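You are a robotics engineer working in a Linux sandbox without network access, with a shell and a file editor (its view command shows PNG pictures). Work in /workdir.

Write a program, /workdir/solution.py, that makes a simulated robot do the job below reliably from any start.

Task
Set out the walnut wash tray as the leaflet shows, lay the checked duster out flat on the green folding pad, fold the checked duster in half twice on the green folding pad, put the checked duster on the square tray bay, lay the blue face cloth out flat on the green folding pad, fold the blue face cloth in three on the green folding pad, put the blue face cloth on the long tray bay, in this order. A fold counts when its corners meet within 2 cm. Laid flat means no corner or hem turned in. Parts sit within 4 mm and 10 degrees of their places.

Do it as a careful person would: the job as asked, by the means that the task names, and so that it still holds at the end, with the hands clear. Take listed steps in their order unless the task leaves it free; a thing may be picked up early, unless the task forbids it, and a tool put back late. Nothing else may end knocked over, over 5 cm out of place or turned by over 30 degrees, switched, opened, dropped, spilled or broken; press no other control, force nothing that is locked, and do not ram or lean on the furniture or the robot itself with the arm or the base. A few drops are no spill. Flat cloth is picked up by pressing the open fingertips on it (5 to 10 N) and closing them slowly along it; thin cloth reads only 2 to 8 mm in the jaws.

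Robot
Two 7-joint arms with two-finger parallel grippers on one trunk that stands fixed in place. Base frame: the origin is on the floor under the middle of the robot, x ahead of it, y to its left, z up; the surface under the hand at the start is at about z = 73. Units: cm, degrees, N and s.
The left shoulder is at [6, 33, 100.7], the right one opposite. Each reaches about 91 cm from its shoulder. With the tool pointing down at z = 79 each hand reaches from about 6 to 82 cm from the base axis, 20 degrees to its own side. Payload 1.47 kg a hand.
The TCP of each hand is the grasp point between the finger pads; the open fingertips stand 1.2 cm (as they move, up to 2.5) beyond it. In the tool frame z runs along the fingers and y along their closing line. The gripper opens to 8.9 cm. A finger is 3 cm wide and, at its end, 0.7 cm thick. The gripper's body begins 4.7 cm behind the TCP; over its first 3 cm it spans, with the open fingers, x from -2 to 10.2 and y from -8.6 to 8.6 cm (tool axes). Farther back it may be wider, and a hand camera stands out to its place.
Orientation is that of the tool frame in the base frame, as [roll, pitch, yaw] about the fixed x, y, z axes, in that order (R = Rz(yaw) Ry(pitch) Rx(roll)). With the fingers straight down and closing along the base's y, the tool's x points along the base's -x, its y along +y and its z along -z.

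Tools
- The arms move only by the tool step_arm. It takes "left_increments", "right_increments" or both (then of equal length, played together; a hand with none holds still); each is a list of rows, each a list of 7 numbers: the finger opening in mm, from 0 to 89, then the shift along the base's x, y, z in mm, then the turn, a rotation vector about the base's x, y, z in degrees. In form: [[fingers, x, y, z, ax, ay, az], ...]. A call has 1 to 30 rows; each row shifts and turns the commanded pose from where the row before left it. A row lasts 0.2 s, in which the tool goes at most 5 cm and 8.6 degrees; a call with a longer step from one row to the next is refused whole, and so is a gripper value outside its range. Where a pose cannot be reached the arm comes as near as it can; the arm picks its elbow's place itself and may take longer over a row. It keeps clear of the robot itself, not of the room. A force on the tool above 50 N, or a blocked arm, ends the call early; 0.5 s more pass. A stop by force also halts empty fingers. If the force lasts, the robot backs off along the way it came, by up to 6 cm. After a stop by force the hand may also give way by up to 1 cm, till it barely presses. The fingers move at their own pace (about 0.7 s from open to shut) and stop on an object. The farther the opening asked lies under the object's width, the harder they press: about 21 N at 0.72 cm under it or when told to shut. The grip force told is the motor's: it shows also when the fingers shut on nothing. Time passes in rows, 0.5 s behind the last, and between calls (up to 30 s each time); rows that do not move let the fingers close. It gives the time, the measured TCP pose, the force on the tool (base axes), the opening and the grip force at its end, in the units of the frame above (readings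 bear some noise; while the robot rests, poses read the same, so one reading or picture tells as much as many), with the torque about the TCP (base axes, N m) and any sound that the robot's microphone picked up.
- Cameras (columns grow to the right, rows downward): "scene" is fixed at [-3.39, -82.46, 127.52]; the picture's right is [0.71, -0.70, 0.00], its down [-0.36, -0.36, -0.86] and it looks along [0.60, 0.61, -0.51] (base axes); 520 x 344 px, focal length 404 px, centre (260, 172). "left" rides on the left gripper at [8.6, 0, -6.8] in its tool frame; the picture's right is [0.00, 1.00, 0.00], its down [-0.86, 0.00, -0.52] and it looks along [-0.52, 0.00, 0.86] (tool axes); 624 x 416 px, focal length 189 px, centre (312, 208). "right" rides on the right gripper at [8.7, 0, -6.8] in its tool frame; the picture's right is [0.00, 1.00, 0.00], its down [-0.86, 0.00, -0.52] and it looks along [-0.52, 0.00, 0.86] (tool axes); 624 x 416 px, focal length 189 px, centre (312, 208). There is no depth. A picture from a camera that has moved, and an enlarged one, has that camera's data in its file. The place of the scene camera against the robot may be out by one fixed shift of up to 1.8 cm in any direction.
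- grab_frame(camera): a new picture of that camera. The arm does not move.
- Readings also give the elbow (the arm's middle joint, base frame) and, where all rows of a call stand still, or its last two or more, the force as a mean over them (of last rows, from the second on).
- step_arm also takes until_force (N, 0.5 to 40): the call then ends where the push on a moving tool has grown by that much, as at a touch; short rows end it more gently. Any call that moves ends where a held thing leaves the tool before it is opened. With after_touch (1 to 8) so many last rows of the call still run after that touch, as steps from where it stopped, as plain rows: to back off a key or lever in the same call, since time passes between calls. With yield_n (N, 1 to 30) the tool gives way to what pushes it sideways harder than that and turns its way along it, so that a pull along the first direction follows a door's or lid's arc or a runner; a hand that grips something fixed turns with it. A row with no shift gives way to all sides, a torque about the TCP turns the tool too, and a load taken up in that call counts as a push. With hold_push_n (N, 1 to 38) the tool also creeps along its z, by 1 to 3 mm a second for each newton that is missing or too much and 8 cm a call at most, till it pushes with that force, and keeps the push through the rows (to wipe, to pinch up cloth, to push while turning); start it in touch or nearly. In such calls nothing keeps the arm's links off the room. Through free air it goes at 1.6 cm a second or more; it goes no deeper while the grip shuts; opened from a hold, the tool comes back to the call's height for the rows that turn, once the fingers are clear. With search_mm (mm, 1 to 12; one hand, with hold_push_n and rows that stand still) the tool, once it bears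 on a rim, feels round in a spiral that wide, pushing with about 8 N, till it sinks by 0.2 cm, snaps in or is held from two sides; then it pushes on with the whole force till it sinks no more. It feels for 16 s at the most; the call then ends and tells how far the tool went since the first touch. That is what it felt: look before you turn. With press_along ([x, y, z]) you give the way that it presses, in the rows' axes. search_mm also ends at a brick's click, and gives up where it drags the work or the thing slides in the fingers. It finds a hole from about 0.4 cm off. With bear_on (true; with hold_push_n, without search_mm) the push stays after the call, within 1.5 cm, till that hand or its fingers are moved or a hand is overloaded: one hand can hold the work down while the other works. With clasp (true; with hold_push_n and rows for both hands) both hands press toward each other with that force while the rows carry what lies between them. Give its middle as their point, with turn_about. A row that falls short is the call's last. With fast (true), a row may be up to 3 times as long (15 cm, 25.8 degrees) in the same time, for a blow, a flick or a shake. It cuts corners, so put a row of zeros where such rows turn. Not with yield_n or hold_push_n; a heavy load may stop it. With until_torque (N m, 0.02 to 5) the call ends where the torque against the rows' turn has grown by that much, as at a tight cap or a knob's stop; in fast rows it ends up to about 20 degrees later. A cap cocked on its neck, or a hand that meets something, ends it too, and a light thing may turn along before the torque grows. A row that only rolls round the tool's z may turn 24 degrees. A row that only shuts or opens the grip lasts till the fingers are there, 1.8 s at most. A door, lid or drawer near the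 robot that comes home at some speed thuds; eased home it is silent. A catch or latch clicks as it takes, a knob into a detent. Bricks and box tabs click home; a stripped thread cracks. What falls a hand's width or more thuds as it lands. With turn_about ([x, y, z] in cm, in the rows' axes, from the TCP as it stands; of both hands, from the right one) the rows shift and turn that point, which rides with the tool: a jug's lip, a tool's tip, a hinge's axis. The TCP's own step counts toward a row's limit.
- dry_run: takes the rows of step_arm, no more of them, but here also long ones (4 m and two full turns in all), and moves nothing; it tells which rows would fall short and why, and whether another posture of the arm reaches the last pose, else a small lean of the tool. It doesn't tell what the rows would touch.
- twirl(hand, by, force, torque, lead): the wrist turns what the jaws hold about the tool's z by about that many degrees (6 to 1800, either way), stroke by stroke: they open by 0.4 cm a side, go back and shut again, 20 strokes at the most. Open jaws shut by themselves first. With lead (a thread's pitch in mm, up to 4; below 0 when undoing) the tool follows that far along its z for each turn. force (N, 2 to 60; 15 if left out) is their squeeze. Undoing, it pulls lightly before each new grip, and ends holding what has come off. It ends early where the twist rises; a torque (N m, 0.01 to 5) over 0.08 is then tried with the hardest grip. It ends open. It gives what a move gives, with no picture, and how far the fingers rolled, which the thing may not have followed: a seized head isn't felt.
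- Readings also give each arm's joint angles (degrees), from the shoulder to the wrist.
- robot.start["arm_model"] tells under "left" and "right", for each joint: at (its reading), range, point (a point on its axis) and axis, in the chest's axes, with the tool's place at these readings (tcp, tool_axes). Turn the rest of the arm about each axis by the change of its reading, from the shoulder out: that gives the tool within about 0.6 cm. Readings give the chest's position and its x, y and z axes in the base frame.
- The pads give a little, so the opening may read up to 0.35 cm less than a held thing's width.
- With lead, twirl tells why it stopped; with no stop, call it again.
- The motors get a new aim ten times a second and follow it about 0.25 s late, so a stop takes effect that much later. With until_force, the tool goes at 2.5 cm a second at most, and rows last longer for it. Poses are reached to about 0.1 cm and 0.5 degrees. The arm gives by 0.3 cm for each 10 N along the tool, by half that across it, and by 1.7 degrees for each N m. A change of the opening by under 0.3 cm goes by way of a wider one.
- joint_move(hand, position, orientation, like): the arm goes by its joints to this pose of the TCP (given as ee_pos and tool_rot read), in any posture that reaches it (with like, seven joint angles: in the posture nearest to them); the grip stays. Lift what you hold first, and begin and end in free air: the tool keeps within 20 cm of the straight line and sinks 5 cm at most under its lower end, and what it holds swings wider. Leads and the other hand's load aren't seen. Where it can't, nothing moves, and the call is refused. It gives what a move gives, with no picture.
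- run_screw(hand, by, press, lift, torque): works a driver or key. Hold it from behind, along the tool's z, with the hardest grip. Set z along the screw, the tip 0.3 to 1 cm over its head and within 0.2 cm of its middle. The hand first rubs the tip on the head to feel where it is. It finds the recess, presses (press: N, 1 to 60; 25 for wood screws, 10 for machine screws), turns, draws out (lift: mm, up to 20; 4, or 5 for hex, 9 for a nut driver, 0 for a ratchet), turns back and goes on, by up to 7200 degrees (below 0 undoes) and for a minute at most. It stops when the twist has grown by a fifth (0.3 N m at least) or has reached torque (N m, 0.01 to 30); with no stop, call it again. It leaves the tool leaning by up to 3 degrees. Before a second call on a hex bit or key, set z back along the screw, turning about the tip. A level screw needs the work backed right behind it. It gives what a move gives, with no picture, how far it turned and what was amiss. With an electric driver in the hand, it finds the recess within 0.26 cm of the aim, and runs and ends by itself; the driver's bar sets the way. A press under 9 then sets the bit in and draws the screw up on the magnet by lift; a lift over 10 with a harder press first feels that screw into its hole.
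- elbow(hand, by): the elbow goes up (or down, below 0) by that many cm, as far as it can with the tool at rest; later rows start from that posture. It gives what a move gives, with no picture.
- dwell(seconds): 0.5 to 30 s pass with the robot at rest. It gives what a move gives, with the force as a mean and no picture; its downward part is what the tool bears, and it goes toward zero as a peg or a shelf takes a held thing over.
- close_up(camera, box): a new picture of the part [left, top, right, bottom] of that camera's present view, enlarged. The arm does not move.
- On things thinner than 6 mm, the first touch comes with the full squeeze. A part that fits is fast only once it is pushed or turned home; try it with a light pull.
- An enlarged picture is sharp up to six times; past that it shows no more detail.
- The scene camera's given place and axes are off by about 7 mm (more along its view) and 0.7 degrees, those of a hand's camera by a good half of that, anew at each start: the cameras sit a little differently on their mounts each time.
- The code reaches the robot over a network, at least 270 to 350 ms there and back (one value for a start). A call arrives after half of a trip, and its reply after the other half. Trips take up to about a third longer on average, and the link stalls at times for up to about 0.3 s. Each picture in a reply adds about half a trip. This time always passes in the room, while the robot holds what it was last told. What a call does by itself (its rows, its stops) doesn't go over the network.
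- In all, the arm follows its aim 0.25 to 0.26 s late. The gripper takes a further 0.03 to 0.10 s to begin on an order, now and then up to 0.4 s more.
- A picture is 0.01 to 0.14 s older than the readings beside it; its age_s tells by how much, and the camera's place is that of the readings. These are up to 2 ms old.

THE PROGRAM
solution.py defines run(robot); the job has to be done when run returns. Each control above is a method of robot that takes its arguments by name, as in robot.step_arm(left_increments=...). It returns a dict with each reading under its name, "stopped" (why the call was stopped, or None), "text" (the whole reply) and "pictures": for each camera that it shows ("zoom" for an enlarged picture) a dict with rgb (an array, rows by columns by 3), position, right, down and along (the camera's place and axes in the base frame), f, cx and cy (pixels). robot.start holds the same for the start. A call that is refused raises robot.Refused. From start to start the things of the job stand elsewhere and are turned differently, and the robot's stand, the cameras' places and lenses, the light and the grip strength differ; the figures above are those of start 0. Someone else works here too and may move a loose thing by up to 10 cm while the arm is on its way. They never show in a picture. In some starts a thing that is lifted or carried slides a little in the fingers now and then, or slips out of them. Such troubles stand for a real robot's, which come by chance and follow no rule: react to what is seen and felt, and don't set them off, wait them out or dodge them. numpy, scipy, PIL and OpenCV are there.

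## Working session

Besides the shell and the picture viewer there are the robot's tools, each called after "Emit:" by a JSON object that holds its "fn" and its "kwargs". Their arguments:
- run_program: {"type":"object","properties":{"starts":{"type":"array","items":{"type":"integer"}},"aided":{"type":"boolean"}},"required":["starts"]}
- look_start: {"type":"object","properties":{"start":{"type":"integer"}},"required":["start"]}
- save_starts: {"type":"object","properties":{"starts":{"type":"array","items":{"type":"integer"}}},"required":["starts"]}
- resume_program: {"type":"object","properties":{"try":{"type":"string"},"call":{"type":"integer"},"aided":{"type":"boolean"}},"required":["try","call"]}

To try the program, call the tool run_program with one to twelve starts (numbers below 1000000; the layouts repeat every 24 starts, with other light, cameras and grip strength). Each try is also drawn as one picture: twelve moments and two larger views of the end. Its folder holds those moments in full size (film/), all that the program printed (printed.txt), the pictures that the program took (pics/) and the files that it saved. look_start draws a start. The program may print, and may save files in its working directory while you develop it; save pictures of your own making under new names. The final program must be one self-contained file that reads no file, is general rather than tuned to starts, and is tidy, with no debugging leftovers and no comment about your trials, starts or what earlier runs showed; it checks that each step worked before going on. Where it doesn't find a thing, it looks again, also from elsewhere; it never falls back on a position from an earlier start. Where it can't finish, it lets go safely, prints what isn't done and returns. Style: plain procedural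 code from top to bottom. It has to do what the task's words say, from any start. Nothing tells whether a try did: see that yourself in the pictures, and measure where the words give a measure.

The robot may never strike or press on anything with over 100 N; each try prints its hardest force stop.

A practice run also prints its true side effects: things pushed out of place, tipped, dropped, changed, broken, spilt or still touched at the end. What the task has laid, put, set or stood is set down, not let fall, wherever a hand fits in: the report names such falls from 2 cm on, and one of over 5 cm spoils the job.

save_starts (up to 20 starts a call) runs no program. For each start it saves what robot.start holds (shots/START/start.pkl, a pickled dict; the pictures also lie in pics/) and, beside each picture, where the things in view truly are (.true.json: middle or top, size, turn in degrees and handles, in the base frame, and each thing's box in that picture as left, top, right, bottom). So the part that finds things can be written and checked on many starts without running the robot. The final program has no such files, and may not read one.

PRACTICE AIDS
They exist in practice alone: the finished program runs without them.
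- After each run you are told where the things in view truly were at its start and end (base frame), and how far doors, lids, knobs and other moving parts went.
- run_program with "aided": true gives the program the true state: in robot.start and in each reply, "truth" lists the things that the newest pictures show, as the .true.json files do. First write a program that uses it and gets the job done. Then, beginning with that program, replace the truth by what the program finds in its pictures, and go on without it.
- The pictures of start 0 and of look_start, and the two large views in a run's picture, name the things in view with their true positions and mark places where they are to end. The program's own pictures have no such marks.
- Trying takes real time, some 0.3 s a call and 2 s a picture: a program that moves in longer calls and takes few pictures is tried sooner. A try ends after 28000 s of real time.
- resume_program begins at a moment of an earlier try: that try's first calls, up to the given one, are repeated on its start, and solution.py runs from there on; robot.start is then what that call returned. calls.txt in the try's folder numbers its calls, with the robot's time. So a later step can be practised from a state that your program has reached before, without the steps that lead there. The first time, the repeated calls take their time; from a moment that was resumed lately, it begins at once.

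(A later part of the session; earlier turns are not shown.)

```bash
cd /workdir && ls && wc -l src/*.py && cat src/a_base.py
```

```text
dev
pics
runs
shots
solution.py
src
src_v14
src_v15
src_v16
src_v17
start0
   459 src/a_base.py
   556 src/b_tray.py
   671 src/c_cloth.py
   116 src/x_exp1.py
    39 src/x_exp2.py
    39 src/x_exp3.py
    48 src/x_exp4.py
    44 src/x_exp5.py
     8 src/x_grip.py
    25 src/x_noise.py
    11 src/x_tray.py
  2016 total
import itertools
import math
import re
from collections import namedtuple
import time, pickle  # DEV

import cv2
import numpy as np
from scipy.ndimage import gaussian_filter1d, map_coordinates
from scipy.optimize import least_squares
from scipy.spatial.transform import Rotation

# Lengths are in cm, angles in degrees, jaw openings in mm.
HANDS = ('left', 'right')
SIDE = {'left': 1, 'right': -1}
OTHER = {'left': 'right', 'right': 'left'}
OUTWARD = {'left': 270, 'right': 90}        # yaw at which a hand's camera is on its outer side
FINGERS_DOWN = np.diag([-1.0, 1.0, -1.0])
CAMERA_PLACE = np.array([8.6, 0.0, -6.8])   # in the tool frame
TIP = 2.5                                   # the fingertips stand this far beyond the TCP
SHORTEST, LONGEST = 19.0, 62.5              # the arm's stretch from shoulder to wrist
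TABLE_Z = 73.0
PAD_Z = 73.3
PAD_HALF = 17.0
PAD_COLOUR = np.array([72.0, 88.0, 80.0])   # every picture is balanced so that the pad has this colour
UP = np.array([0.0, 0.0, 1.0])
AHEAD, LEFT = np.eye(2)

state = {}


class Trouble(Exception):
    """A step did not work."""


def log(*a):  # DEV
    open('log.txt', 'a').write(f"{state['reading']['clock']:.0f}s #{state['npic']} " + ' '.join(str(np.round(x, 2).tolist()) if isinstance(x, (np.ndarray, float)) else str(x) for x in a) + '\n')  # DEV
def tell(tag):  # DEV
    r = state['reading']; log(f"[{tag}] rt={time.time()-state['t0']:.0f} L{r['left_ee_pos']} w{r['left_width']} R{r['right_ee_pos']} w{r['right_width']}")  # DEV
def truth(name):  # DEV
    t = state.get('truth', {}).get(name); return np.array([*t['centre'], t['yaw'], t['tilt']]) if t and 'centre' in t else np.zeros(5)  # DEV
# ---------------------------------------------------------------- geometry

def unit(v):
    return np.asarray(v, float) / max(np.linalg.norm(v), 1e-9)


def norm(v):
    return float(np.linalg.norm(v))


def cross(a, b):
    return a[..., 0] * b[..., 1] - a[..., 1] * b[..., 0]


def left_of(v):
    return np.array([-v[1], v[0]])


def heading(v):
    return math.degrees(math.atan2(v[1], v[0]))


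def direction(angle):
    return np.array([math.cos(math.radians(angle)), math.sin(math.radians(angle))])


def at(xy, z):
    return np.array([xy[0], xy[1], z], float)


def nearest_turn(angle, to, period):
    return to + (angle - to + period / 2) % period - period / 2


# ---------------------------------------------------------------- moving the arms
# An attitude is (yaw, lean x, lean y): the tool is turned by the yaw, which is counted on
# through the wrist's range, and its fingertips are then swung towards the lean's direction.

def tool_axes(attitude):
    lean = Rotation.from_rotvec([attitude[2], -attitude[1], 0], degrees=True)
    return (lean * Rotation.from_euler('z', attitude[0], degrees=True)).as_matrix() @ FINGERS_DOWN


def keep(reply):
    if 'left_ee_pos' in reply:
        state['reading'] = reply
    state['replies'].append({k: v for k, v in reply.items() if k != 'pictures'})  # DEV
    state.setdefault('truth', {}).update({t['name']: t for t in reply.get('truth') or []})  # DEV
    state['npic'] += len(reply.get('pictures') or {})  # DEV
    return reply


def place(hand):
    return np.array(state['reading'][hand + '_ee_pos'], float)


def axes(hand):
    return Rotation.from_euler('xyz', state['reading'][hand + '_tool_rot'], degrees=True).as_matrix()


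def jaws(hand):
    return state['reading'][hand + '_width']


def bearing(hand, point):
    return heading(np.asarray(point)[:2] - state['shoulder'][hand][:2])


def attitude_of(hand):
    """The measured attitude, with the yaw that the wrist's last joint tells."""
    fingers = axes(hand)[:, 2]
    lean = unit(fingers[:2]) * math.degrees(math.acos(np.clip(-fingers[2], -1, 1)))
    turned = Rotation.from_rotvec([-lean[1], lean[0], 0], degrees=True).as_matrix() @ axes(hand) @ FINGERS_DOWN
    wrist = bearing(hand, place(hand)) + 180 + SIDE[hand] * state['reading'][hand + '_joint angles'][6]
    return np.array([nearest_turn(heading(turned[:, 0]), wrist, 360), *lean])


def begin(robot):
    state.clear()
    state.update(robot=robot, reading=robot.start)
    state.update(t0=time.time(), replies=[], npic=0); keep(robot.start)  # DEV
    model, chest = robot.start['arm_model'], np.array(robot.start['chest position'])
    state['shoulder'] = {hand: chest + model[hand]['point'][0] for hand in HANDS}
    state['attitude'] = {hand: attitude_of(hand) for hand in HANDS}
    state['grip'] = {hand: 89 for hand in HANDS}
    state['aim'] = {hand: place(hand) for hand in HANDS}
    state['mount'] = {hand: np.zeros(7) for hand in HANDS}
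    state['gain'] = {hand: np.ones(3) for hand in HANDS}


def stretch(hand, point, attitude):
    """How far the wrist is from the shoulder."""
    fingers = tool_axes(attitude)[:, 2]
    wrist = np.asarray(point) - 24.7 * fingers - state['shoulder'][hand]
    along = wrist @ fingers
    return math.hypot(along, norm(wrist - along * fingers) - 7.6)


def in_reach(hand, point, attitude):
    return SHORTEST < stretch(hand, point, attitude) < LONGEST


def in_range(hand, point, yaw):
    """Whether the wrist can be turned to the yaw there."""
    return abs(yaw - bearing(hand, point) - 180) < 165


def leaned_to_reach(hand, point, attitude):
    """The attitude, leaned away from the shoulder or towards it as far as the point needs."""
    away = np.r_[0, direction(bearing(hand, point))] * (1 if stretch(hand, point, attitude) > 40 else -1)
    for lean in range(0, 80, 2):
        if in_reach(hand, point, attitude + lean * away):
            return attitude + lean * away
    return attitude


def goal(point=None, yaw=None, lean=None, grip=None):
    """Where a hand is to go; what is left out stays as it is."""
    return point, yaw, lean, grip


def waypoints(legs, hands):
    """One pose and opening for each row. A leg maps hands to goals, and may give
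    'step' (cm a row), 'rows' (the least number) and 'ease' (the jaws move along with the rows)."""
    now = {h: np.r_[aim(h), state['attitude'][h], state['grip'][h]] for h in hands}
    points = []
    for leg in legs:
        ends, count = {}, leg.get('rows', 1)
        for h in hands:
            end = now[h].copy()
            for part, value in zip((slice(0, 3), 3, slice(4, 6), 6), leg.get(h, goal())):
                if value is not None:
                    end[part] = value
            end[3:6] = leaned_to_reach(h, end[:3], end[3:6])
            turn = norm(end[3:6] - now[h][3:6])
            count = max(count, math.ceil(norm(end[:3] - now[h][:3]) / leg.get('step', 4.5)), math.ceil(turn / 8))
            ends[h] = end
        for i in range(1, count + 1):
            points.append({h: now[h] + (ends[h] - now[h]) * i / count for h in hands})
            if not leg.get('ease'):
                for h in hands:
                    points[-1][h][6] = ends[h][6]
        now = ends
    return points


def aim(hand):
    """The commanded place, which the measured one scatters about by a millimetre."""
    off = state['aim'][hand] - place(hand)
    return place(hand) + 0.7 * off * (abs(off) < 0.25)


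def increments(points, hands):
    """The rows that lead through the waypoints, and the waypoint that each row belongs to."""
    now = {h: (aim(h), axes(h)) for h in hands}
    rows, owners = {h: [] for h in hands}, []
    for i, point in enumerate(points):
        steps = {}
        for h in hands:
            after = point[h][:3], tool_axes(point[h][3:6])
            turn = Rotation.from_matrix(after[1] @ now[h][1].T).as_rotvec(degrees=True)
            steps[h], now[h] = np.r_[10 * (after[0] - now[h][0]), turn], after
        parts = max(1, *(math.ceil(max(norm(s[:3]) / 49.5, norm(s[3:]) / 8.55)) for s in steps.values()))
        for h in hands:
            rows[h] += [[float(np.clip(point[h][6], 0, 89)), *(steps[h] / parts).tolist()]] * parts
        owners += [i] * parts
    return {h + '_increments': rows[h][:30] for h in hands}, owners[:31]


def move(*legs, **options):
    """Runs the legs. Returns True if a touch that was asked for ended them."""
    hands = [h for h in HANDS if any(h in leg for leg in legs)]
    points = waypoints(legs, hands)
    while points:
        rows, owners = increments(points, hands)
        reply = keep(state['robot'].step_arm(**rows, **options))
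        early = re.search(r'row (\d+)', reply['text'])
        done = min(int(early.group(1)) if early else 30, len(owners))
        last = points[owners[done - 1]]
        for h in hands:
            state['aim'][h], state['attitude'][h], state['grip'][h] = last[h][:3], last[h][3:6], last[h][6]
        stopped = reply['stopped']
        if early and not stopped: log('early', reply['text'][early.start():][:90].split('\n')[0])  # DEV
        if stopped and ('as was asked' in stopped or 'it sank' in stopped):
            return True
        if stopped and ('held' in state or 'left the tool' not in stopped):
            for h in hands:
                state['attitude'][h] = attitude_of(h)
            raise Trouble(stopped)
        points = points[owners[done - 1] + 1:] if early or done == len(owners) else points[owners[done]:]
    if 'hold_push_n' not in options:
        for h in hands:
            off = Rotation.from_matrix(axes(h) @ tool_axes(last[h][3:6]).T).magnitude()
            if norm(place(h) - last[h][:3]) > 2 or math.degrees(off) > 8:
                state['attitude'][h] = attitude_of(h)
                log('short', h, last[h], place(h), state['attitude'][h], state['reading'][h + '_joint angles'])  # DEV
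                raise Trouble('the %s hand did not get there' % h)
    return False


def tidy_posture(hand, slack=40):
    """Brings the elbow up over the line from shoulder to hand, if the arm can."""
    side, angle = SIDE[hand], bearing(hand, place(hand))
    joints = state['reading'][hand + '_joint angles']
    if abs(joints[2]) < slack and abs(joints[4]) < 90:
        return
    like = [-side * angle, 0, 0, 120, 0, 60, side * (state['attitude'][hand][0] - angle - 180)]
    try:
        keep(state['robot'].joint_move(hand=hand, position=place(hand).tolist(), like=[float(a) for a in like],
                                       orientation=list(state['reading'][hand + '_tool_rot'])))
    except state['robot'].Refused:
        return
    state['attitude'][hand] = attitude_of(hand)
    log('tidied', hand, joints, state['reading'][hand + '_joint angles'])  # DEV


def yaw_to_close_along(hand, point, closing, prefer):
    """The yaw, within the wrist's range, at which the jaws close along that direction."""
    middle = bearing(hand, point) + 180
    yaw = nearest_turn(heading(closing) + 90, prefer, 180)
    return yaw - 180 * np.sign(yaw - middle) if abs(yaw - middle) > 168 else yaw


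def park(hand):
    """A goal that keeps the hand high up and to its own side of the pad."""
    pad = state['pad']
    return goal([min(pad[0] - 5, 40), pad[1] + 33 * SIDE[hand], 104], OUTWARD[hand], (0, 0), 89)


# ---------------------------------------------------------------- cameras

def project(pic, points):
    d = np.asarray(points, float) - pic['position']
    depth = d @ pic['along']
    return np.stack([pic['cx'] + pic['f'] * (d @ pic['right']) / depth,
                     pic['cy'] + pic['f'] * (d @ pic['down']) / depth], -1)


def rays(pic, pixels):
    pixels = np.asarray(pixels, float)
    return pic['along'] + ((pixels[..., :1] - pic['cx']) * pic['right']
                           + (pixels[..., 1:] - pic['cy']) * pic['down']) / pic['f']


def on_plane(pic, pixels, z):
    d = rays(pic, pixels)
    return (pic['position'] + d * (z - pic['position'][2]) / d[..., 2:])[..., :2]


def triangulate(pics, pixels):
    a, b = np.zeros((3, 3)), np.zeros(3)
    for pic, pixel in zip(pics, pixels):
        d = unit(rays(pic, pixel))
        across = np.eye(3) - np.outer(d, d)
        a += across
        b += across @ pic['position']
    return np.linalg.solve(a, b)


def remounted(pic, mount):
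    """The picture with its camera shifted, turned and refocused by the mount's seven errors."""
    frame = np.stack([pic['right'], pic['down'], pic['along']], 1)
    right, down, along = (frame @ Rotation.from_rotvec(mount[3:6], degrees=True).as_matrix()).T
    return dict(pic, position=pic['position'] + frame @ mount[:3], right=right, down=down, along=along,
                f=pic['f'] * (1 + mount[6] / 100))


def develop(hand, pic):
    pic = dict(pic, **{key: np.array(pic[key], float) for key in ('position', 'right', 'down', 'along')})
    pic['rgb'] = (np.asarray(pic['rgb']) * state['gain'][hand]).astype(np.float32)
    return remounted(pic, state['mount'][hand])


def picture(hand):
    return develop(hand, keep(state['robot'].grab_frame(camera=hand))['pictures'][hand])


def close_up(hand, point, half):
    """An enlarged picture that takes in so many cm above and below the point."""
    frame = axes(hand)
    view = dict(position=place(hand) + frame @ CAMERA_PLACE, right=frame[:, 1], down=frame @ [-0.856, 0, -0.517],
                along=frame @ [-0.517, 0, 0.856], f=189.3, cx=312, cy=208)
    rows = min(half * view['f'] / ((np.asarray(point) - view['position']) @ view['along']), 207)
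    size = np.array([1.5 * rows, rows])
    middle = np.clip(project(view, point), size, [624, 416] - size)
    box = [int(v) for v in np.r_[middle - size, middle + size]]
    return develop(hand, keep(state['robot'].close_up(camera=hand, box=box))['pictures']['zoom'])


def viewpoint(point, height, yaw, tip=20):
    """A goal with the camera straight over the point; tip swings the fingers towards the camera's side."""
    lean = -tip * direction(yaw)
    return goal(np.asarray(point) + height * UP - tool_axes([yaw, *lean]) @ CAMERA_PLACE, yaw, lean, 89)


def sample(pic, image, points):
    """The image's values where the points appear; not a number outside the picture."""
    pixels = project(pic, points) - 0.5
    return map_coordinates(image, [pixels[..., 1], pixels[..., 0]], order=1, cval=np.nan)


def hues(pic, blur=0.8):
    """How much redder and how much bluer than green each pixel is (logarithms), and its green."""
    rgb = cv2.GaussianBlur(pic['rgb'], (0, 0), blur) + 2
    return np.log(rgb[..., 0] / rgb[..., 1]), np.log(rgb[..., 2] / rgb[..., 1]), rgb[..., 1]


def patches(mask, least):
    """The connected parts of the mask that have so many pixels, largest first."""
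    count, labels, stats, _ = cv2.connectedComponentsWithStats(mask.astype(np.uint8))
    order = 1 + np.argsort(-stats[1:, cv2.CC_STAT_AREA])
    return [labels == i for i in order if stats[i, cv2.CC_STAT_AREA] >= least]


def border(mask):
    lines = cv2.findContours(mask.astype(np.uint8), cv2.RETR_EXTERNAL, cv2.CHAIN_APPROX_NONE)[0]
    return max(lines, key=len)[:, 0] + 0.5


def all_pixels(pic):
    rows, columns = pic['rgb'].shape[:2]
    return np.stack(np.meshgrid(np.arange(columns), np.arange(rows)), -1) + 0.5


# ---------------------------------------------------------------- the pad, and the cameras' mounts

def rough_pad(pic):
    """Middle and turn of the dark green square in the picture, or None."""
    red, blue, green = hues(pic, 1.5)
    bright = (green > np.percentile(green, 70)) & (pic['rgb'].max(2) < 250)
    if not bright.any():
        return None
    red, blue, green = red - np.median(red[bright]), blue - np.median(blue[bright]), green / np.median(green[bright])
    for patch in patches((abs(red + 0.27) < 0.13) & (abs(blue - 0.05) < 0.1) & (green > 0.2) & (green < 0.7), 1500):
        middle, size, turn = cv2.minAreaRect(on_plane(pic, border(patch), PAD_Z).astype(np.float32))
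        if max(abs(size[0] - 2 * PAD_HALF), abs(size[1] - 2 * PAD_HALF)) < 4:
            return np.array([*middle, nearest_turn(turn, 0, 90)])
    return None


def pad_edges(pad):
    """Points along the pad's four edges, and their outward normals."""
    normals = np.repeat([direction(pad[2] + 90 * k) for k in range(4)], 40, 0)
    along = np.tile(np.linspace(-16, 16, 40), 4)[:, None]
    return pad[:2] + PAD_HALF * normals + along * normals[:, ::-1] * [-1, 1], normals


def pad_edge_pixels(pic, pad, reach):
    """Where the pad gives way to the table near each edge point, and at which points this is seen."""
    points, normals = pad_edges(pad)
    lines = points[:, None] + normals[:, None] * np.arange(-reach, reach, 0.04)[:, None]
    lines = np.dstack([lines, np.full(lines.shape[:2], PAD_Z)])
    red, green = sample(pic, pic['rgb'][..., 0], lines), sample(pic, pic['rgb'][..., 1], lines)
    inside, outside = red[:, :3].mean(1), red[:, -3:].mean(1)
    seen = np.nonzero((green[:, :3].mean(1) > 1.1 * inside) & (inside > 25) & (outside > 1.8 * inside)
                      & (green[:, -3:].mean(1) > 0.8 * outside))[0]
    half, red, pixels = (inside + outside)[seen] / 2, red[seen], project(pic, lines[seen])
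    row, i = np.arange(len(seen)), np.argmax(red > half[:, None], 1).clip(1)
    part = ((half - red[row, i - 1]) / np.maximum(red[row, i] - red[row, i - 1], 1e-3)).clip(0, 1)
    return pixels[row, i - 1] + (pixels[row, i] - pixels[row, i - 1]) * part[:, None], seen


def fit_mount(pics, pad):
    """The mount errors and the pad's place that best explain the pad's edges in the pictures."""
    fit = np.r_[np.zeros(7), pad, PAD_Z]
    for reach in (1.8, 0.9, 0.7):
        found = [pad_edge_pixels(remounted(pic, fit[:7]), fit[7:10], reach) for pic in pics]

        def misfit(x):
            points, normals = pad_edges(x[7:10])
            gaps = [((on_plane(remounted(pic, x[:7]), pixels, x[10]) - points[seen]) * normals[seen]).sum(1)
                    for pic, (pixels, seen) in zip(pics, found)]
            return np.r_[np.concatenate(gaps) / 0.03, x[:6] / 0.5, x[6] / 2, (x[10] - PAD_Z) / 0.1]

        result = least_squares(misfit, fit, loss='soft_l1')
        fit = result.x
    log('mount', fit, [len(s) for _, s in found], float(np.median(abs(result.fun)) * 0.03))  # DEV
    if min(len(seen) for _, seen in found) < 40 or np.median(abs(result.fun)) > 3:
        raise Trouble('the edges of the pad are not clear')
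    return fit[:7], fit[7:10]


def find_pad(hand):
    """Looks down on the table from several places until the pad shows."""
    for x, y in ((42, 0), (42, 15), (42, -15), (32, 0), (52, 0)):
        move({hand: viewpoint([x, y, PAD_Z], 38, OUTWARD[hand], 15)})
        pad = rough_pad(picture(hand))
        if pad is not None:
            return pad
    raise Trouble('the green pad was not found')


def calibrate(hand):
    """Balances the hand camera's colours on the pad, and finds its mount errors from three views of it."""
    pad, side, pics = state['pad'], SIDE[hand], []
    for shift, height, yaw, tip in (((0, 3 * side), 36, OUTWARD[hand], 15), ((8, 0), 25, 180, -5),
                                    ((0, -3 * side), 32, 360 - OUTWARD[hand], 30)):
        move({hand: viewpoint(at(pad[:2] + shift, PAD_Z), height, yaw, tip)})
        pics.append(picture(hand))
    grid = np.array([at(pad[:2] + [x, y], PAD_Z) for x in range(-10, 11, 2) for y in range(-10, 11, 2)])
    gain = PAD_COLOUR / [np.nanmedian(sample(pics[0], pics[0]['rgb'][..., k], grid)) for k in range(3)]
    pics = [dict(pic, rgb=(pic['rgb'] * gain).astype(np.float32)) for pic in pics]
    state['mount'][hand], state['pad'] = fit_mount(pics, pad)
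    state['gain'][hand] = gain


def get_ready():
    """Finds the pad and calibrates both hand cameras on it."""
    move({h: goal([38, 38 * SIDE[h], 104], lean=(0, 0), grip=89) for h in HANDS})
    move({h: goal(yaw=OUTWARD[h]) for h in HANDS})
    for hand in HANDS:
        tidy_posture(hand)
    state['pad'] = find_pad('left')
    for hand in HANDS:
        calibrate(hand)
        move({hand: park(hand)})
```

```bash
cd /workdir && sed -n 1,520p src/c_cloth.py
```

```text
# ---------------------------------------------------------------- seeing cloth

DUSTER, FACE_CLOTH = 'checked duster', 'blue face cloth'
CLOTH_SIZE = {DUSTER: 28.0, FACE_CLOTH: 26.0}
FLAT_SIDES = {DUSTER: (27.6, 27.8), FACE_CLOTH: (24.7, 25.7)}
CLOTH_Z = PAD_Z + 0.2
BITE = 3.2      # so much of a hem is taken between the jaws


def cloth_mask(pic, cloth, where=True):
    red, blue, green = hues(pic)
    if cloth == DUSTER:
        mask = (red > 0.12) & (blue > 0.02 - 0.25 * red) & (red > blue)
    else:
        mask = (blue > 0.1) & (red < -0.1) & (red > -0.4 - 2 * blue)
    mask &= (pic['rgb'].max(2) > 35) & where
    found = patches(cv2.morphologyEx(mask.astype(np.uint8), cv2.MORPH_CLOSE, np.ones((5, 5), np.uint8)), 150)
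    return found[0] if found else None


def outline(pic, cloth, z=CLOTH_Z):
    """The cloth's outline on the table, anticlockwise with a point every millimetre, or None."""
    ground = on_plane(pic, all_pixels(pic), z) - state['pad'][:2]
    mask = cloth_mask(pic, cloth, (abs(ground[..., 0] - 3) < 28) & (abs(ground[..., 1]) < 60))
    if mask is None:
        return None
    line = gaussian_filter1d(on_plane(pic, border(mask), z), 1.0, axis=0, mode='wrap')
    if cross(line, np.roll(line, -1, 0)).sum() < 0:
        line = line[::-1]
    line = np.vstack([line, line[:1]])
    run = np.r_[0, np.cumsum(np.linalg.norm(np.diff(line, axis=0), axis=1))]
    return np.stack([np.interp(np.arange(0, run[-1], 0.1), run, line[:, k]) for k in range(2)], 1)


def area(line):
    return cross(line, np.roll(line, -1, 0)).sum() / 2


def straight_line(points):
    """A point on the best line through the points, its direction, and their scatter about it."""
    middle = points.mean(0)
    _, spread, ways = np.linalg.svd(points - middle, full_matrices=False)
    return middle, ways[0], spread[1] / math.sqrt(len(points))


def corners(line):
    """The outline's convex corners, each with a 'flaw' that is small for a true corner of the cloth."""
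    count, found = len(line), []
    before, after = line - np.roll(line, 15, 0), np.roll(line, -15, 0) - line
    turn = np.degrees(np.arctan2(cross(before, after), (before * after).sum(1)))
    for i in np.nonzero(turn > 40)[0]:
        if turn[i] < turn[(i + np.arange(-15, 16)) % count].max():
            continue
        (m0, back, r0), (m1, on, r1) = [straight_line(line[(i + way * np.arange(5, 35)) % count]) for way in (-1, 1)]
        back, on = back * np.sign(back @ (m0 - line[i])), on * np.sign(on @ (m1 - line[i]))
        if abs(cross(back, on)) < 0.3:
            continue
        point = m0 + back * cross(m1 - m0, on) / cross(back, on)
        angle = math.degrees(math.acos(back @ on))
        flaw = abs(angle - 90) / 20 + max(r0, r1) / 0.12 + norm(point - line[i]) / 0.6
        found.append(dict(index=i, point=point, back=back, on=on, angle=angle, flaw=flaw))
    return found


def quadrangle(line):
    """The four corners, anticlockwise, in which the outline's straightened sides meet."""
    box = cv2.boxPoints(cv2.minAreaRect(line.astype(np.float32))).astype(float)
    if area(box) < 0:
        box = box[::-1]
    ends = [int(np.argmin(np.linalg.norm(line - corner, axis=1))) for corner in box]
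    sides = []
    for first, last in zip(ends, np.roll(ends, -1)):
        count = (last - first) % len(line)
        if count < 20:
            return box
        sides.append(straight_line(line[(first + np.arange(count // 10, count - count // 10)) % len(line)]))
    points = []
    for (m0, d0, _), (m1, d1, _) in zip(sides[-1:] + sides[:-1], sides):
        if abs(cross(d0, d1)) < 0.5:
            return box
        points.append(m0 + d0 * cross(m1 - m0, d1) / cross(d0, d1))
    return np.array(points)


def side_lengths(quad):
    return np.linalg.norm(np.roll(quad, -1, 0) - quad, axis=1)


def corner_gaps(line, quad):
    return np.array([np.linalg.norm(line - corner, axis=1).min() for corner in quad])


def hems(quad):
    """Each side's two ends and its outward normal."""
    return [(np.array([first, last]), -left_of(unit(last - first))) for first, last in zip(quad, np.roll(quad, -1, 0))]


def hem_facing(quad, way):
    return max(hems(quad), key=lambda hem: hem[1] @ way)


def depth_in(line, point):
    return cv2.pointPolygonTest(line.astype(np.float32), (float(point[0]), float(point[1])), True)


def work_place():
    return np.array([max(state['pad'][0], 42), state['pad'][1]])


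def look_at(cloth, point, z=CLOTH_Z, half=21):
    """Both hands draw back, and the cloth's outline is taken from over the point."""
    hand = 'left' if point[1] > state['pad'][1] - 15 else 'right'
    view = viewpoint(at(point - 2 * AHEAD, PAD_Z), 15 + 1.1 * half, 180)
    move({hand: goal(at(place(hand), view[0][2])), OTHER[hand]: park(OTHER[hand])}, {hand: view})
    for h in HANDS:
        tidy_posture(h, 80)
    line = outline(close_up(hand, at(point, PAD_Z), half), cloth, z)
    if line is not None:  # DEV
        q = quadrangle(line); p = state['pad'][:2]; log('LOOK area', round(area(line)), 'sides', side_lengths(q).round(1), 'gaps', corner_gaps(line, q).round(1), 'mid', (q.mean(0) - p).round(1), 'K', [(*(k['point'] - p).round().astype(int).tolist(), round(k['angle']), round(float(k['flaw']), 1)) for k in corners(line)])  # DEV
        t = state['truth'].get(cloth)  # DEV
        if t: log('TRUE', (np.array(t['corners']) - at(p, PAD_Z)).round(1), 'top', round(t['top_z'] - PAD_Z, 1))  # DEV
    return line


def find_cloth(cloth, shift=(0, 0)):
    """The cloth's outline from straight above. It is looked for first at the shift from the pad, then all over the table."""
    for shift in (shift, (2, 26), (16, 30), (0, 0), (-4, -32), (18, 0), (4, 48)):
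        point = state['pad'][:2] + shift
        for _ in range(3):
            line = look_at(cloth, point)
            if line is None or area(line) < 40:
                break
            if abs(line - point).max() < 19:
                return line
            point = (line.min(0) + line.max(0)) / 2
        else:
            return line
    raise Trouble('the %s was not found' % cloth)


# ---------------------------------------------------------------- handling cloth

def holds_cloth(*hands):
    return all(jaws(hand) > 0.07 for hand in hands)


def tips(hand, point, height, yaw, lean=(0, 0)):
    """A goal with the fingertips so high over the point. If the reach needs it, the hand leans across its closing line."""
    for extra in sorted(range(-56, 57, 2), key=abs) + [0]:
        attitude = np.r_[yaw, lean + extra * direction(yaw)]
        frame = tool_axes(attitude)
        tcp = at(point, PAD_Z + height + 1.5 * abs(frame[2, 0])) - TIP * frame[:, 2]
        if stretch(hand, tcp, attitude) < LONGEST:
            break
    return goal(tcp, yaw, attitude[1:])


def with_grip(goals, grip):
    return {hand: (*rest, grip) for hand, (*rest, _) in goals.items()}


def shifted(shift, hands=HANDS):
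    return {hand: goal(aim(hand) + shift) for hand in hands}


def approach(pose, opening):
    """Brings the fingertips just over the cloth. pose(height) gives the hands' goals. Of two hands, the left goes first."""
    above = with_grip(pose(7), opening)
    for hand in HANDS:
        if hand not in above and state['grip'][hand] > 5 and norm(place(hand) - park(hand)[0]) > 5:
            move({hand: park(hand)})
    if len(above) > 1 and abs(above['right'][1] - OUTWARD['right']) + abs(above['left'][1] - OUTWARD['left']) > 60:
        move({**above, 'right': goal([above['right'][0][0], *place('right')[1:]], min(above['right'][1], 270))})
    move(above, pose(0.7))


def pinch(pose, opening, outward=None, layers=1):
    """Presses the open fingertips on the cloth and closes them along it; a hand that catches nothing tries again.
    At a hem, whose outward normal is given for each hand, the inner finger stays where it is,
    and the outer one sweeps in once for each layer, since it may ride over those under the top one."""
    hands = list(pose(0))
    for wider, push in ((0, 7), (7, 9), (14, 9)):
        sweep = {h: at(outward[h] * (opening + wider) / 20, 0) if outward else 0 for h in hands}

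        def opened(height):
            return {h: (point + sweep[h], *rest) for h, (point, *rest) in pose(height).items() if h in hands}

        approach(opened, opening + wider)
        for layer in range(layers):
            if layer:
                move({**shifted(0.8 * UP, hands)}, {**with_grip(opened(0.9), opening + wider), 'rows': 5, 'ease': True})
                peek(hands)  # DEV
            move({**shifted(0, hands), 'rows': 3}, {**{h: goal(aim(h) - sweep[h], grip=0) for h in hands}, 'rows': 9, 'ease': True},
                 {'rows': 1}, hold_push_n=push)
            tell('pinched')  # DEV
        hands = [h for h in hands if not holds_cloth(h)]
        if not hands:
            return
        log('MISS', hands)  # DEV
        move(shifted(2 * UP, hands))
    raise Trouble('the cloth was not caught')


def spread(pose, outward):
    """Presses the closed fingertips on the cloth and opens them: the inner one pins it, the outer one smooths its hem outward."""
    hands = list(pose(0))
    approach(pose, 0)
    move({**shifted(0, hands), 'rows': 3}, {**with_grip(shifted(at(3.2 * outward, 0), hands), 64), 'rows': 10, 'ease': True},
         {'rows': 1}, hold_push_n=5)
    tell('spread')  # DEV
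    move({**shifted(6 * UP, hands), 'step': 2})


def splay_for(span):
    """How far each of two hands has to lean outward when their fingertips are so close."""
    return 2.9 * (15 + 5 * any(flip % 360 for flip in state['flip'].values()) - span)


def abreast(middle, height, span, angle=90, lean=(0, 0), splay=0):
    """Goals for both hands side by side, the left hand at that angle from the right one; with no span, for the right alone."""
    way, splay = direction(angle), max(splay, splay_for(span)) if span else 0
    return {h: tips(h, middle + SIDE[h] * span / 2 * way, height, OUTWARD[h] + angle - 90 + state['flip'][h],
                    np.asarray(lean) - SIDE[h] * splay * way) for h in (HANDS if span else ['right'])}


def stand_abreast(ends, prefer=90, flip=360):
    """The middle, span and angle for a hand at each end. A wrist that is short of range is turned on by the flip."""
    middle, span, angle = np.mean(ends, 0), norm(ends[1] - ends[0]), nearest_turn(heading(ends[1] - ends[0]), prefer, 180)
    state['flip'] = {}
    for h in HANDS:
        point, yaw = middle + SIDE[h] * span / 2 * direction(angle), OUTWARD[h] + angle - 90
        state['flip'][h] = next((-SIDE[h] * by for by in (0, flip) if in_range(h, point, yaw - SIDE[h] * by)), -SIDE[h] * 180)
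    return middle, span, angle


def draw_down(pose, end, ahead, hang, drag=3):
    """Legs that lay hanging cloth down by drawing it along. pose(place, height) gives the hands' goals."""
    return [pose(end - (hang + drag + 2) * ahead, hang + 4), {**pose(end - (hang + drag) * ahead, hang + 0.5), 'step': 2.5},
            {**pose(end - 2 * ahead, 2.5), 'step': 3}]


def let_go(hands, ahead, opening=45):
    """Opens the jaws while the hands go on a little, so that the rear fingers leave the cloth in place, and lifts them."""
    move({**with_grip(shifted(at(ahead * opening / 25, 0), hands), opening), 'rows': 5, 'ease': True},
         shifted(at(ahead * opening / 25, 9), hands))


def shake(hands):
    move(*[shifted(at(shift * AHEAD, 0), hands) for shift in (2.2, -2.2, 2.2, -2.2, 0)], {'rows': 5})


def shake_out(hand):
    """Jerks the hand up and down and to and fro, to loosen a tangle."""
    jerks = [(0, -100), (0, 100)] * 2 + [(60, 0), (-120, 0), (120, 0), (-120, 0), (60, 0)] + [(0, 0)] * 8
    keep(state['robot'].step_arm(fast=True, **{hand + '_increments': [[0, x, 0, z, 0, 0, 0] for x, z in jerks]}))


def draw_taut():
    """The hands go apart until the hem between them is straight. Returns the span at which to hold it."""
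    if not holds_cloth(*HANDS):
        raise Trouble('a corner slipped')
    move({**{h: goal(place(h) + [0, 4 * SIDE[h], 0]) for h in HANDS}, 'rows': 13}, until_force=2.5)
    tell('taut')  # DEV
    return norm(place('left') - place('right')) - 0.6


def put_down_anyhow():
    """Lowers whatever cloth the hands hold onto the pad and lets go."""
    holders = [h for h in HANDS if state['grip'][h] < 5 and holds_cloth(h)]
    free = [h for h in HANDS if h not in holders]
    if free:
        move({**{h: goal(grip=89 if place(h)[2] > 82 else 30) for h in free}, 'rows': 3},
             {h: goal(at(place(h), max(place(h)[2], 90))) for h in free}, {h: park(h) for h in free})
    if holders:
        middle, span = work_place(), 20 * (len(holders) - 1)
        move({h: goal(at(place(h), max(place(h)[2], 104))) for h in holders},
             *[{h: tips(h, middle + [x, SIDE[h] * span / 2], height, OUTWARD[h]) for h in holders} for x, height in ((-10, 28), (8, 3))])
        let_go(holders, AHEAD, 60)


# ---------------------------------------------------------------- laying cloth out flat

def hanging_place():
    return np.array([min(state['pad'][0] - 3, 42), state['pad'][1], 122.0])


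def inward(hand, lean):
    return 0, -SIDE[hand] * lean


def pick_up_heap(line):
    """A hand takes the heap near its outermost lobe and holds it up over the pad. Returns that hand."""
    pad, hand = state['pad'][:2], 'left' if line[:, 1].mean() > state['pad'][1] - 15 else 'right'
    reach = np.linalg.norm(line - line.mean(0), axis=1) - 100 * (line[:, 0] < max(pad[0] - PAD_HALF, 27))
    lobe = line[np.argmax(reach)]
    way = unit(line[np.linalg.norm(line - lobe, axis=1) < 6].mean(0) - lobe)
    spot = lobe + 4 * way
    yaw = yaw_to_close_along(hand, spot, left_of(way), 180 + 45 * SIDE[hand])
    pinch(lambda height: {hand: tips(hand, spot, height, yaw)}, 60)
    move({hand: goal(at(spot, 104))}, {hand: goal(hanging_place(), OUTWARD[hand], inward(hand, 35))})
    shake_out(hand)
    return hand


def lowest_pixel(pic, cloth):
    mask = cloth_mask(pic, cloth)
    if mask is None:
        raise Trouble('the hanging cloth is not seen')
    pixels = all_pixels(pic)[mask]
    ray = rays(pic, pixels)
    slope = ray[:, 2] / np.abs(ray[:, 1])
    return pixels[slope < slope.min() + 1.5 / pic['f']].mean(0)


def take_lowest_point(hand, cloth, deeper):
    """The hand takes the lowest point of the cloth that hangs from the other. Returns the hanging length."""
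    side, top = SIDE[hand], place(OTHER[hand])
    attitude = OUTWARD[hand], inward(hand, 70)
    move({hand: goal([top[0], top[1] + 22 * side, 98], *attitude, 89)})
    pic = picture(hand)
    ray = rays(pic, lowest_pixel(pic, cloth))
    height = max(pic['position'][2] + ray[2] * (top[1] - pic['position'][1]) / ray[1] + 5.5, 91)
    pics = []
    for shift in (-7, 7):
        move({hand: goal([top[0] + shift, top[1] + 15 * side, height])})
        pics.append(picture(hand))
    tip = triangulate(pics, [lowest_pixel(pic, cloth) for pic in pics])
    log('tip', tip, 'len', norm(tip - top))  # DEV
    if norm((tip - top)[:2]) > 16 or not 12 < top[2] - tip[2] < 42:
        raise Trouble('the lowest point of the cloth is not clear')
    fingers = axes(hand)[:, 2]
    spot = tip + (0.7 + 0.6 * deeper) * UP + (deeper - 0.5) * fingers
    move({hand: goal(spot - 8 * fingers, grip=80)}, {hand: goal(spot), 'step': 3}, {hand: goal(grip=0), 'rows': 5})
    tell('took')  # DEV
    return norm(tip - top)


def hand_over(hand):
    """The hand that holds the low end goes up, while the other comes down and lets go."""
    giver, start, top = OTHER[hand], place(hand), hanging_place()
    span, legs = 0.85 * norm(start - place(giver)), []
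    for part, angle in ((0.5, 55), (1, 110)):
        point = start + (top - start) * part
        apart = span * np.array([0, SIDE[giver] * math.sin(math.radians(angle)), math.cos(math.radians(angle))])
        legs.append({hand: goal(point, lean=inward(hand, 70 - 35 * part)), 'step': 4,
                     giver: goal(point + apart, lean=inward(giver, 35))})
    move(*legs)
    move({giver: goal(grip=70), 'rows': 3}, {giver: goal(place(giver) + [0, 6 * SIDE[giver], 2])})
    shake_out(hand)


def take_opposite_corners(cloth, holder):
    """The hands take the lowest point in turn, until the cloth hangs at the length of its diagonal."""
    hand, taken, missed = OTHER[holder], 0, 0
    while missed < 3:
        if not holds_cloth(OTHER[hand]):
            raise Trouble('the cloth is not in the jaws')
        length = take_lowest_point(hand, cloth, 1.5 * missed)
        if not holds_cloth(hand):
            missed += 1
            move({hand: goal(grip=89), 'rows': 3}, {hand: goal(place(hand) + [0, 9 * SIDE[hand], 2])})
            continue
        taken, missed = taken + 1, 0
        if (taken > 1 and length > 1.05 * CLOTH_SIZE[cloth]) or taken == 4:
            return
        hand_over(hand)
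        hand = OTHER[hand]
    raise Trouble('no corner was caught')


def take_apex(cloth, span):
    """Lays the cloth as a triangle from its diagonal, and the right hand goes over to the apex. Returns the taut span."""
    pad, size = state['pad'][:2], CLOTH_SIZE[cloth]
    end = np.array([max(pad[0] - 12, 33), pad[1]])
    move(*draw_down(lambda xy, height: abreast(xy, height, span, splay=20), end, -AHEAD, 0.6 * size, 4),
         {**abreast(end, 0.5, span, splay=20), 'step': 2})
    move({'right': goal(grip=40), 'rows': 3}, {'right': goal(place('right') + [0, -3, 8])})
    for inset, opening in ((2.0, 45), (2.8, 55), (3.5, 60)):
        move({'right': viewpoint(at(pad + [1, -6], PAD_Z), 32, OUTWARD['right'], 15)})
        line = outline(close_up('right', at(pad + [1, 0], PAD_Z), 20), cloth)
        found = [] if line is None else corners(line)
        log('apex', [(*(k['point'] - pad).round().astype(int).tolist(), round(k['angle']), round(float(k['flaw']), 1), round(norm(k['point'] - place('left')[:2]))) for k in found])  # DEV
        found = [k for k in found if norm(k['point'] - place('left')[:2]) > 0.6 * size]
        if not found or not holds_cloth('left'):
            raise Trouble('no corner shows')
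        apex = max(found, key=lambda k: k['point'][0] - 2 * k['flaw'])
        spot = line[apex['index']] + inset * (apex['on'] + apex['back'])
        yaw = yaw_to_close_along('right', spot, apex['back'], 90)
        pinch(lambda height: {'right': tips('right', spot, height, yaw)}, opening)
        move(shifted(at(unit(place('left')[:2] - spot), 3), ['right']))
        if jaws('right') > 0.12:
            break
        let_go(['right'], 0 * AHEAD)
    else:
        raise Trouble('the corner was not caught')
    span = norm(place('left') - place('right'))
    move(shifted(10 * UP), abreast(hanging_place()[:2], size + 6, span))
    return draw_taut()


def lay_from_hem(cloth, span, ahead):
    """Lays out the cloth that hangs from two neighbouring corners."""
    hang = CLOTH_SIZE[cloth] - BITE
    end = work_place() + ahead * (hang - CLOTH_SIZE[cloth] / 2)
    move(abreast(hanging_place()[:2], hang + 7, span))
    shake(HANDS)
    if not holds_cloth(*HANDS):
        raise Trouble('a corner slipped')
    move(*draw_down(lambda xy, height: abreast(xy, height, span), end, ahead, hang), {**abreast(end, 0.5, span), 'step': 1})
    let_go(HANDS, ahead)
    return ahead


def lay_from_heap(cloth, line):
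    """Finds two neighbouring corners of the heap and lays the cloth out from them. Returns the direction of laying."""
    state['flip'] = {hand: 0 for hand in HANDS}
    take_opposite_corners(cloth, pick_up_heap(line))
    low = min(HANDS, key=lambda h: place(h)[2])
    span, middle = norm(place('left') - place('right')), at(state['pad'][:2] + [4, 0], 105)
    apart = span * np.array([0, 0.33 * SIDE[low], -0.3])
    move({low: goal(middle + apart, lean=inward(low, 50)), OTHER[low]: goal(middle - apart, lean=inward(OTHER[low], 30))})
    span = take_apex(cloth, span - 2)
    if span > 1.05 * CLOTH_SIZE[cloth]:
        span = take_apex(cloth, span)
    return lay_from_hem(cloth, span, AHEAD)


def best_hem(cloth, line, trailing):
    """The ends and the outward normal of the straight edge that looks most like a whole hem, or None."""
    size, best = CLOTH_SIZE[cloth], None
    for first, last in itertools.permutations(corners(line), 2):
        ends = np.array([first['point'], last['point']])
        length, way = norm(ends[1] - ends[0]), unit(ends[1] - ends[0])
        between = np.roll(line, -first['index'], 0)[:(last['index'] - first['index']) % len(line)]
        bow = np.abs(cross(between - ends[0], way)).max()
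        flaw = min(first['flaw'], 4) + min(last['flaw'], 4) + bow + 0.6 * abs(length - size) + 1.5 * left_of(way) @ trailing
        if 0.65 * size < length < 1.08 * size and bow < 2.5 and min(first['flaw'], last['flaw']) < 3 and (best is None or flaw < best[0]):
            best = flaw, ends, -left_of(way)
    log('hem', best and (round(float(best[0]), 1), (best[1] - state['pad'][:2]).round().tolist()))  # DEV
    return best and best[1:]


def lay_again(cloth, line, ends, normal):
    """Takes the cloth up by the ends of a hem and lays it out again, the other way up. Returns the direction of laying."""
    way = unit(ends[1] - ends[0])
    spots = [next((end + sign * way * inset for inset in np.arange(1.8, 6, 0.3)
                   if depth_in(line, end + sign * way * inset - 3.6 * normal) > 1.2), end + sign * way * 6) - BITE * normal
             for end, sign in zip(ends, (1, -1))]
    middle, span, angle = stand_abreast(spots, 90 - 20 * np.sign(np.mean(ends, 0)[1]), 180)
    pinch(lambda height: abreast(middle, height, span, angle), 45, dict.fromkeys(HANDS, normal))
    move(abreast(middle - 2 * normal, 4, span, angle))
    if not holds_cloth(*HANDS):
        let_go(HANDS, normal)
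        raise Trouble('the hem was not caught')
    move(*[abreast(hanging_place()[:2], CLOTH_SIZE[cloth] + 2, span, turned) for turned in np.linspace(angle, 90, 4)])
    log('span', span)  # DEV
    return lay_from_hem(cloth, draw_taut(), -AHEAD * np.sign(direction(angle - 90) @ normal))


def smooth_hem(line, way):
    """Smooths out the hem that faces that way, near both its ends."""
    ends, normal = hem_facing(quadrangle(line), way)
    middle, span, angle = stand_abreast(drawn_in(ends, state.get('along', 3)) - 4 * normal)
    spread(lambda height: abreast(middle, height, span, angle), normal)


def smooth_corners(line):
    """On each diagonal, one hand pins the cloth while the other strokes out over the corner."""
    quad = quadrangle(line)
    for ends in (quad[::2], quad[1::2]):
        middle, span, angle = stand_abreast(ends)
        for hand in HANDS:
            approach(lambda height: abreast(middle, height, 16, angle), 0)
            stroke = SIDE[hand] * (span / 2 - 4.5) * direction(angle)
            move({**shifted(0), 'rows': 3}, {**shifted(at(stroke, 0), [hand]), 'step': 1}, {'rows': 1}, hold_push_n=4)
            tell('stroked')  # DEV
            move(shifted(5 * UP))
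        move({h: tips(h, middle + 12 * SIDE[h] * LEFT, 9, OUTWARD[h]) for h in HANDS})


def fits(line, length, width, slack):
    """Whether the outline is a rectangle of that size, with whole corners."""
    quad = quadrangle(line)
    sides = side_lengths(quad)
    misfit = min(abs(np.roll(sides, k) - [length, width, length, width]).max() for k in (0, 1))
    return misfit < slack and corner_gaps(line, quad).max() < slack


def lay_flat(cloth, line):
    """Works on the cloth until its outline is whole, on the pad. Returns the outline."""
    ahead, before, chores = AHEAD, 0, []
    for _ in range(40):
        covered, on_the_pad = area(line) / np.prod(FLAT_SIDES[cloth]), abs(line - state['pad'][:2]).max() < PAD_HALF + 0.3
        if fits(line, *FLAT_SIDES[cloth], 0.7) and covered > 0.975 and on_the_pad:
            return line
        if state['reading']['clock'] > state['limit'] + 100 * (covered < 0.9): return line  # DEV
        try:
            if chores and covered > 0.84 and on_the_pad:
                log('SMOOTH', chores[0])  # DEV
                smooth_hem(line, ahead) if chores.pop(0) == 'hem' else smooth_corners(line)
            else:
                hem = covered > max(0.53, min(before + 0.03, 0.8)) and best_hem(cloth, line, 0 * AHEAD)
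                before, chores = covered if hem else 0, []
                log('RELAY' if hem else 'HEAP')  # DEV
                ahead = lay_again(cloth, line, *hem) if hem else lay_from_heap(cloth, line)
                chores = list(state['chores'])
        except Trouble as trouble:
            log('TROUBLE', trouble)  # DEV
            put_down_anyhow()
        line = find_cloth(cloth)
    raise Trouble('the %s would not lie flat' % cloth)


# ---------------------------------------------------------------- folding, and into the tray

def fold_line(line, ahead, share):
    """The ends of the line across the cloth that lies at this share of its length in that direction."""
    quad = quadrangle(line)
```

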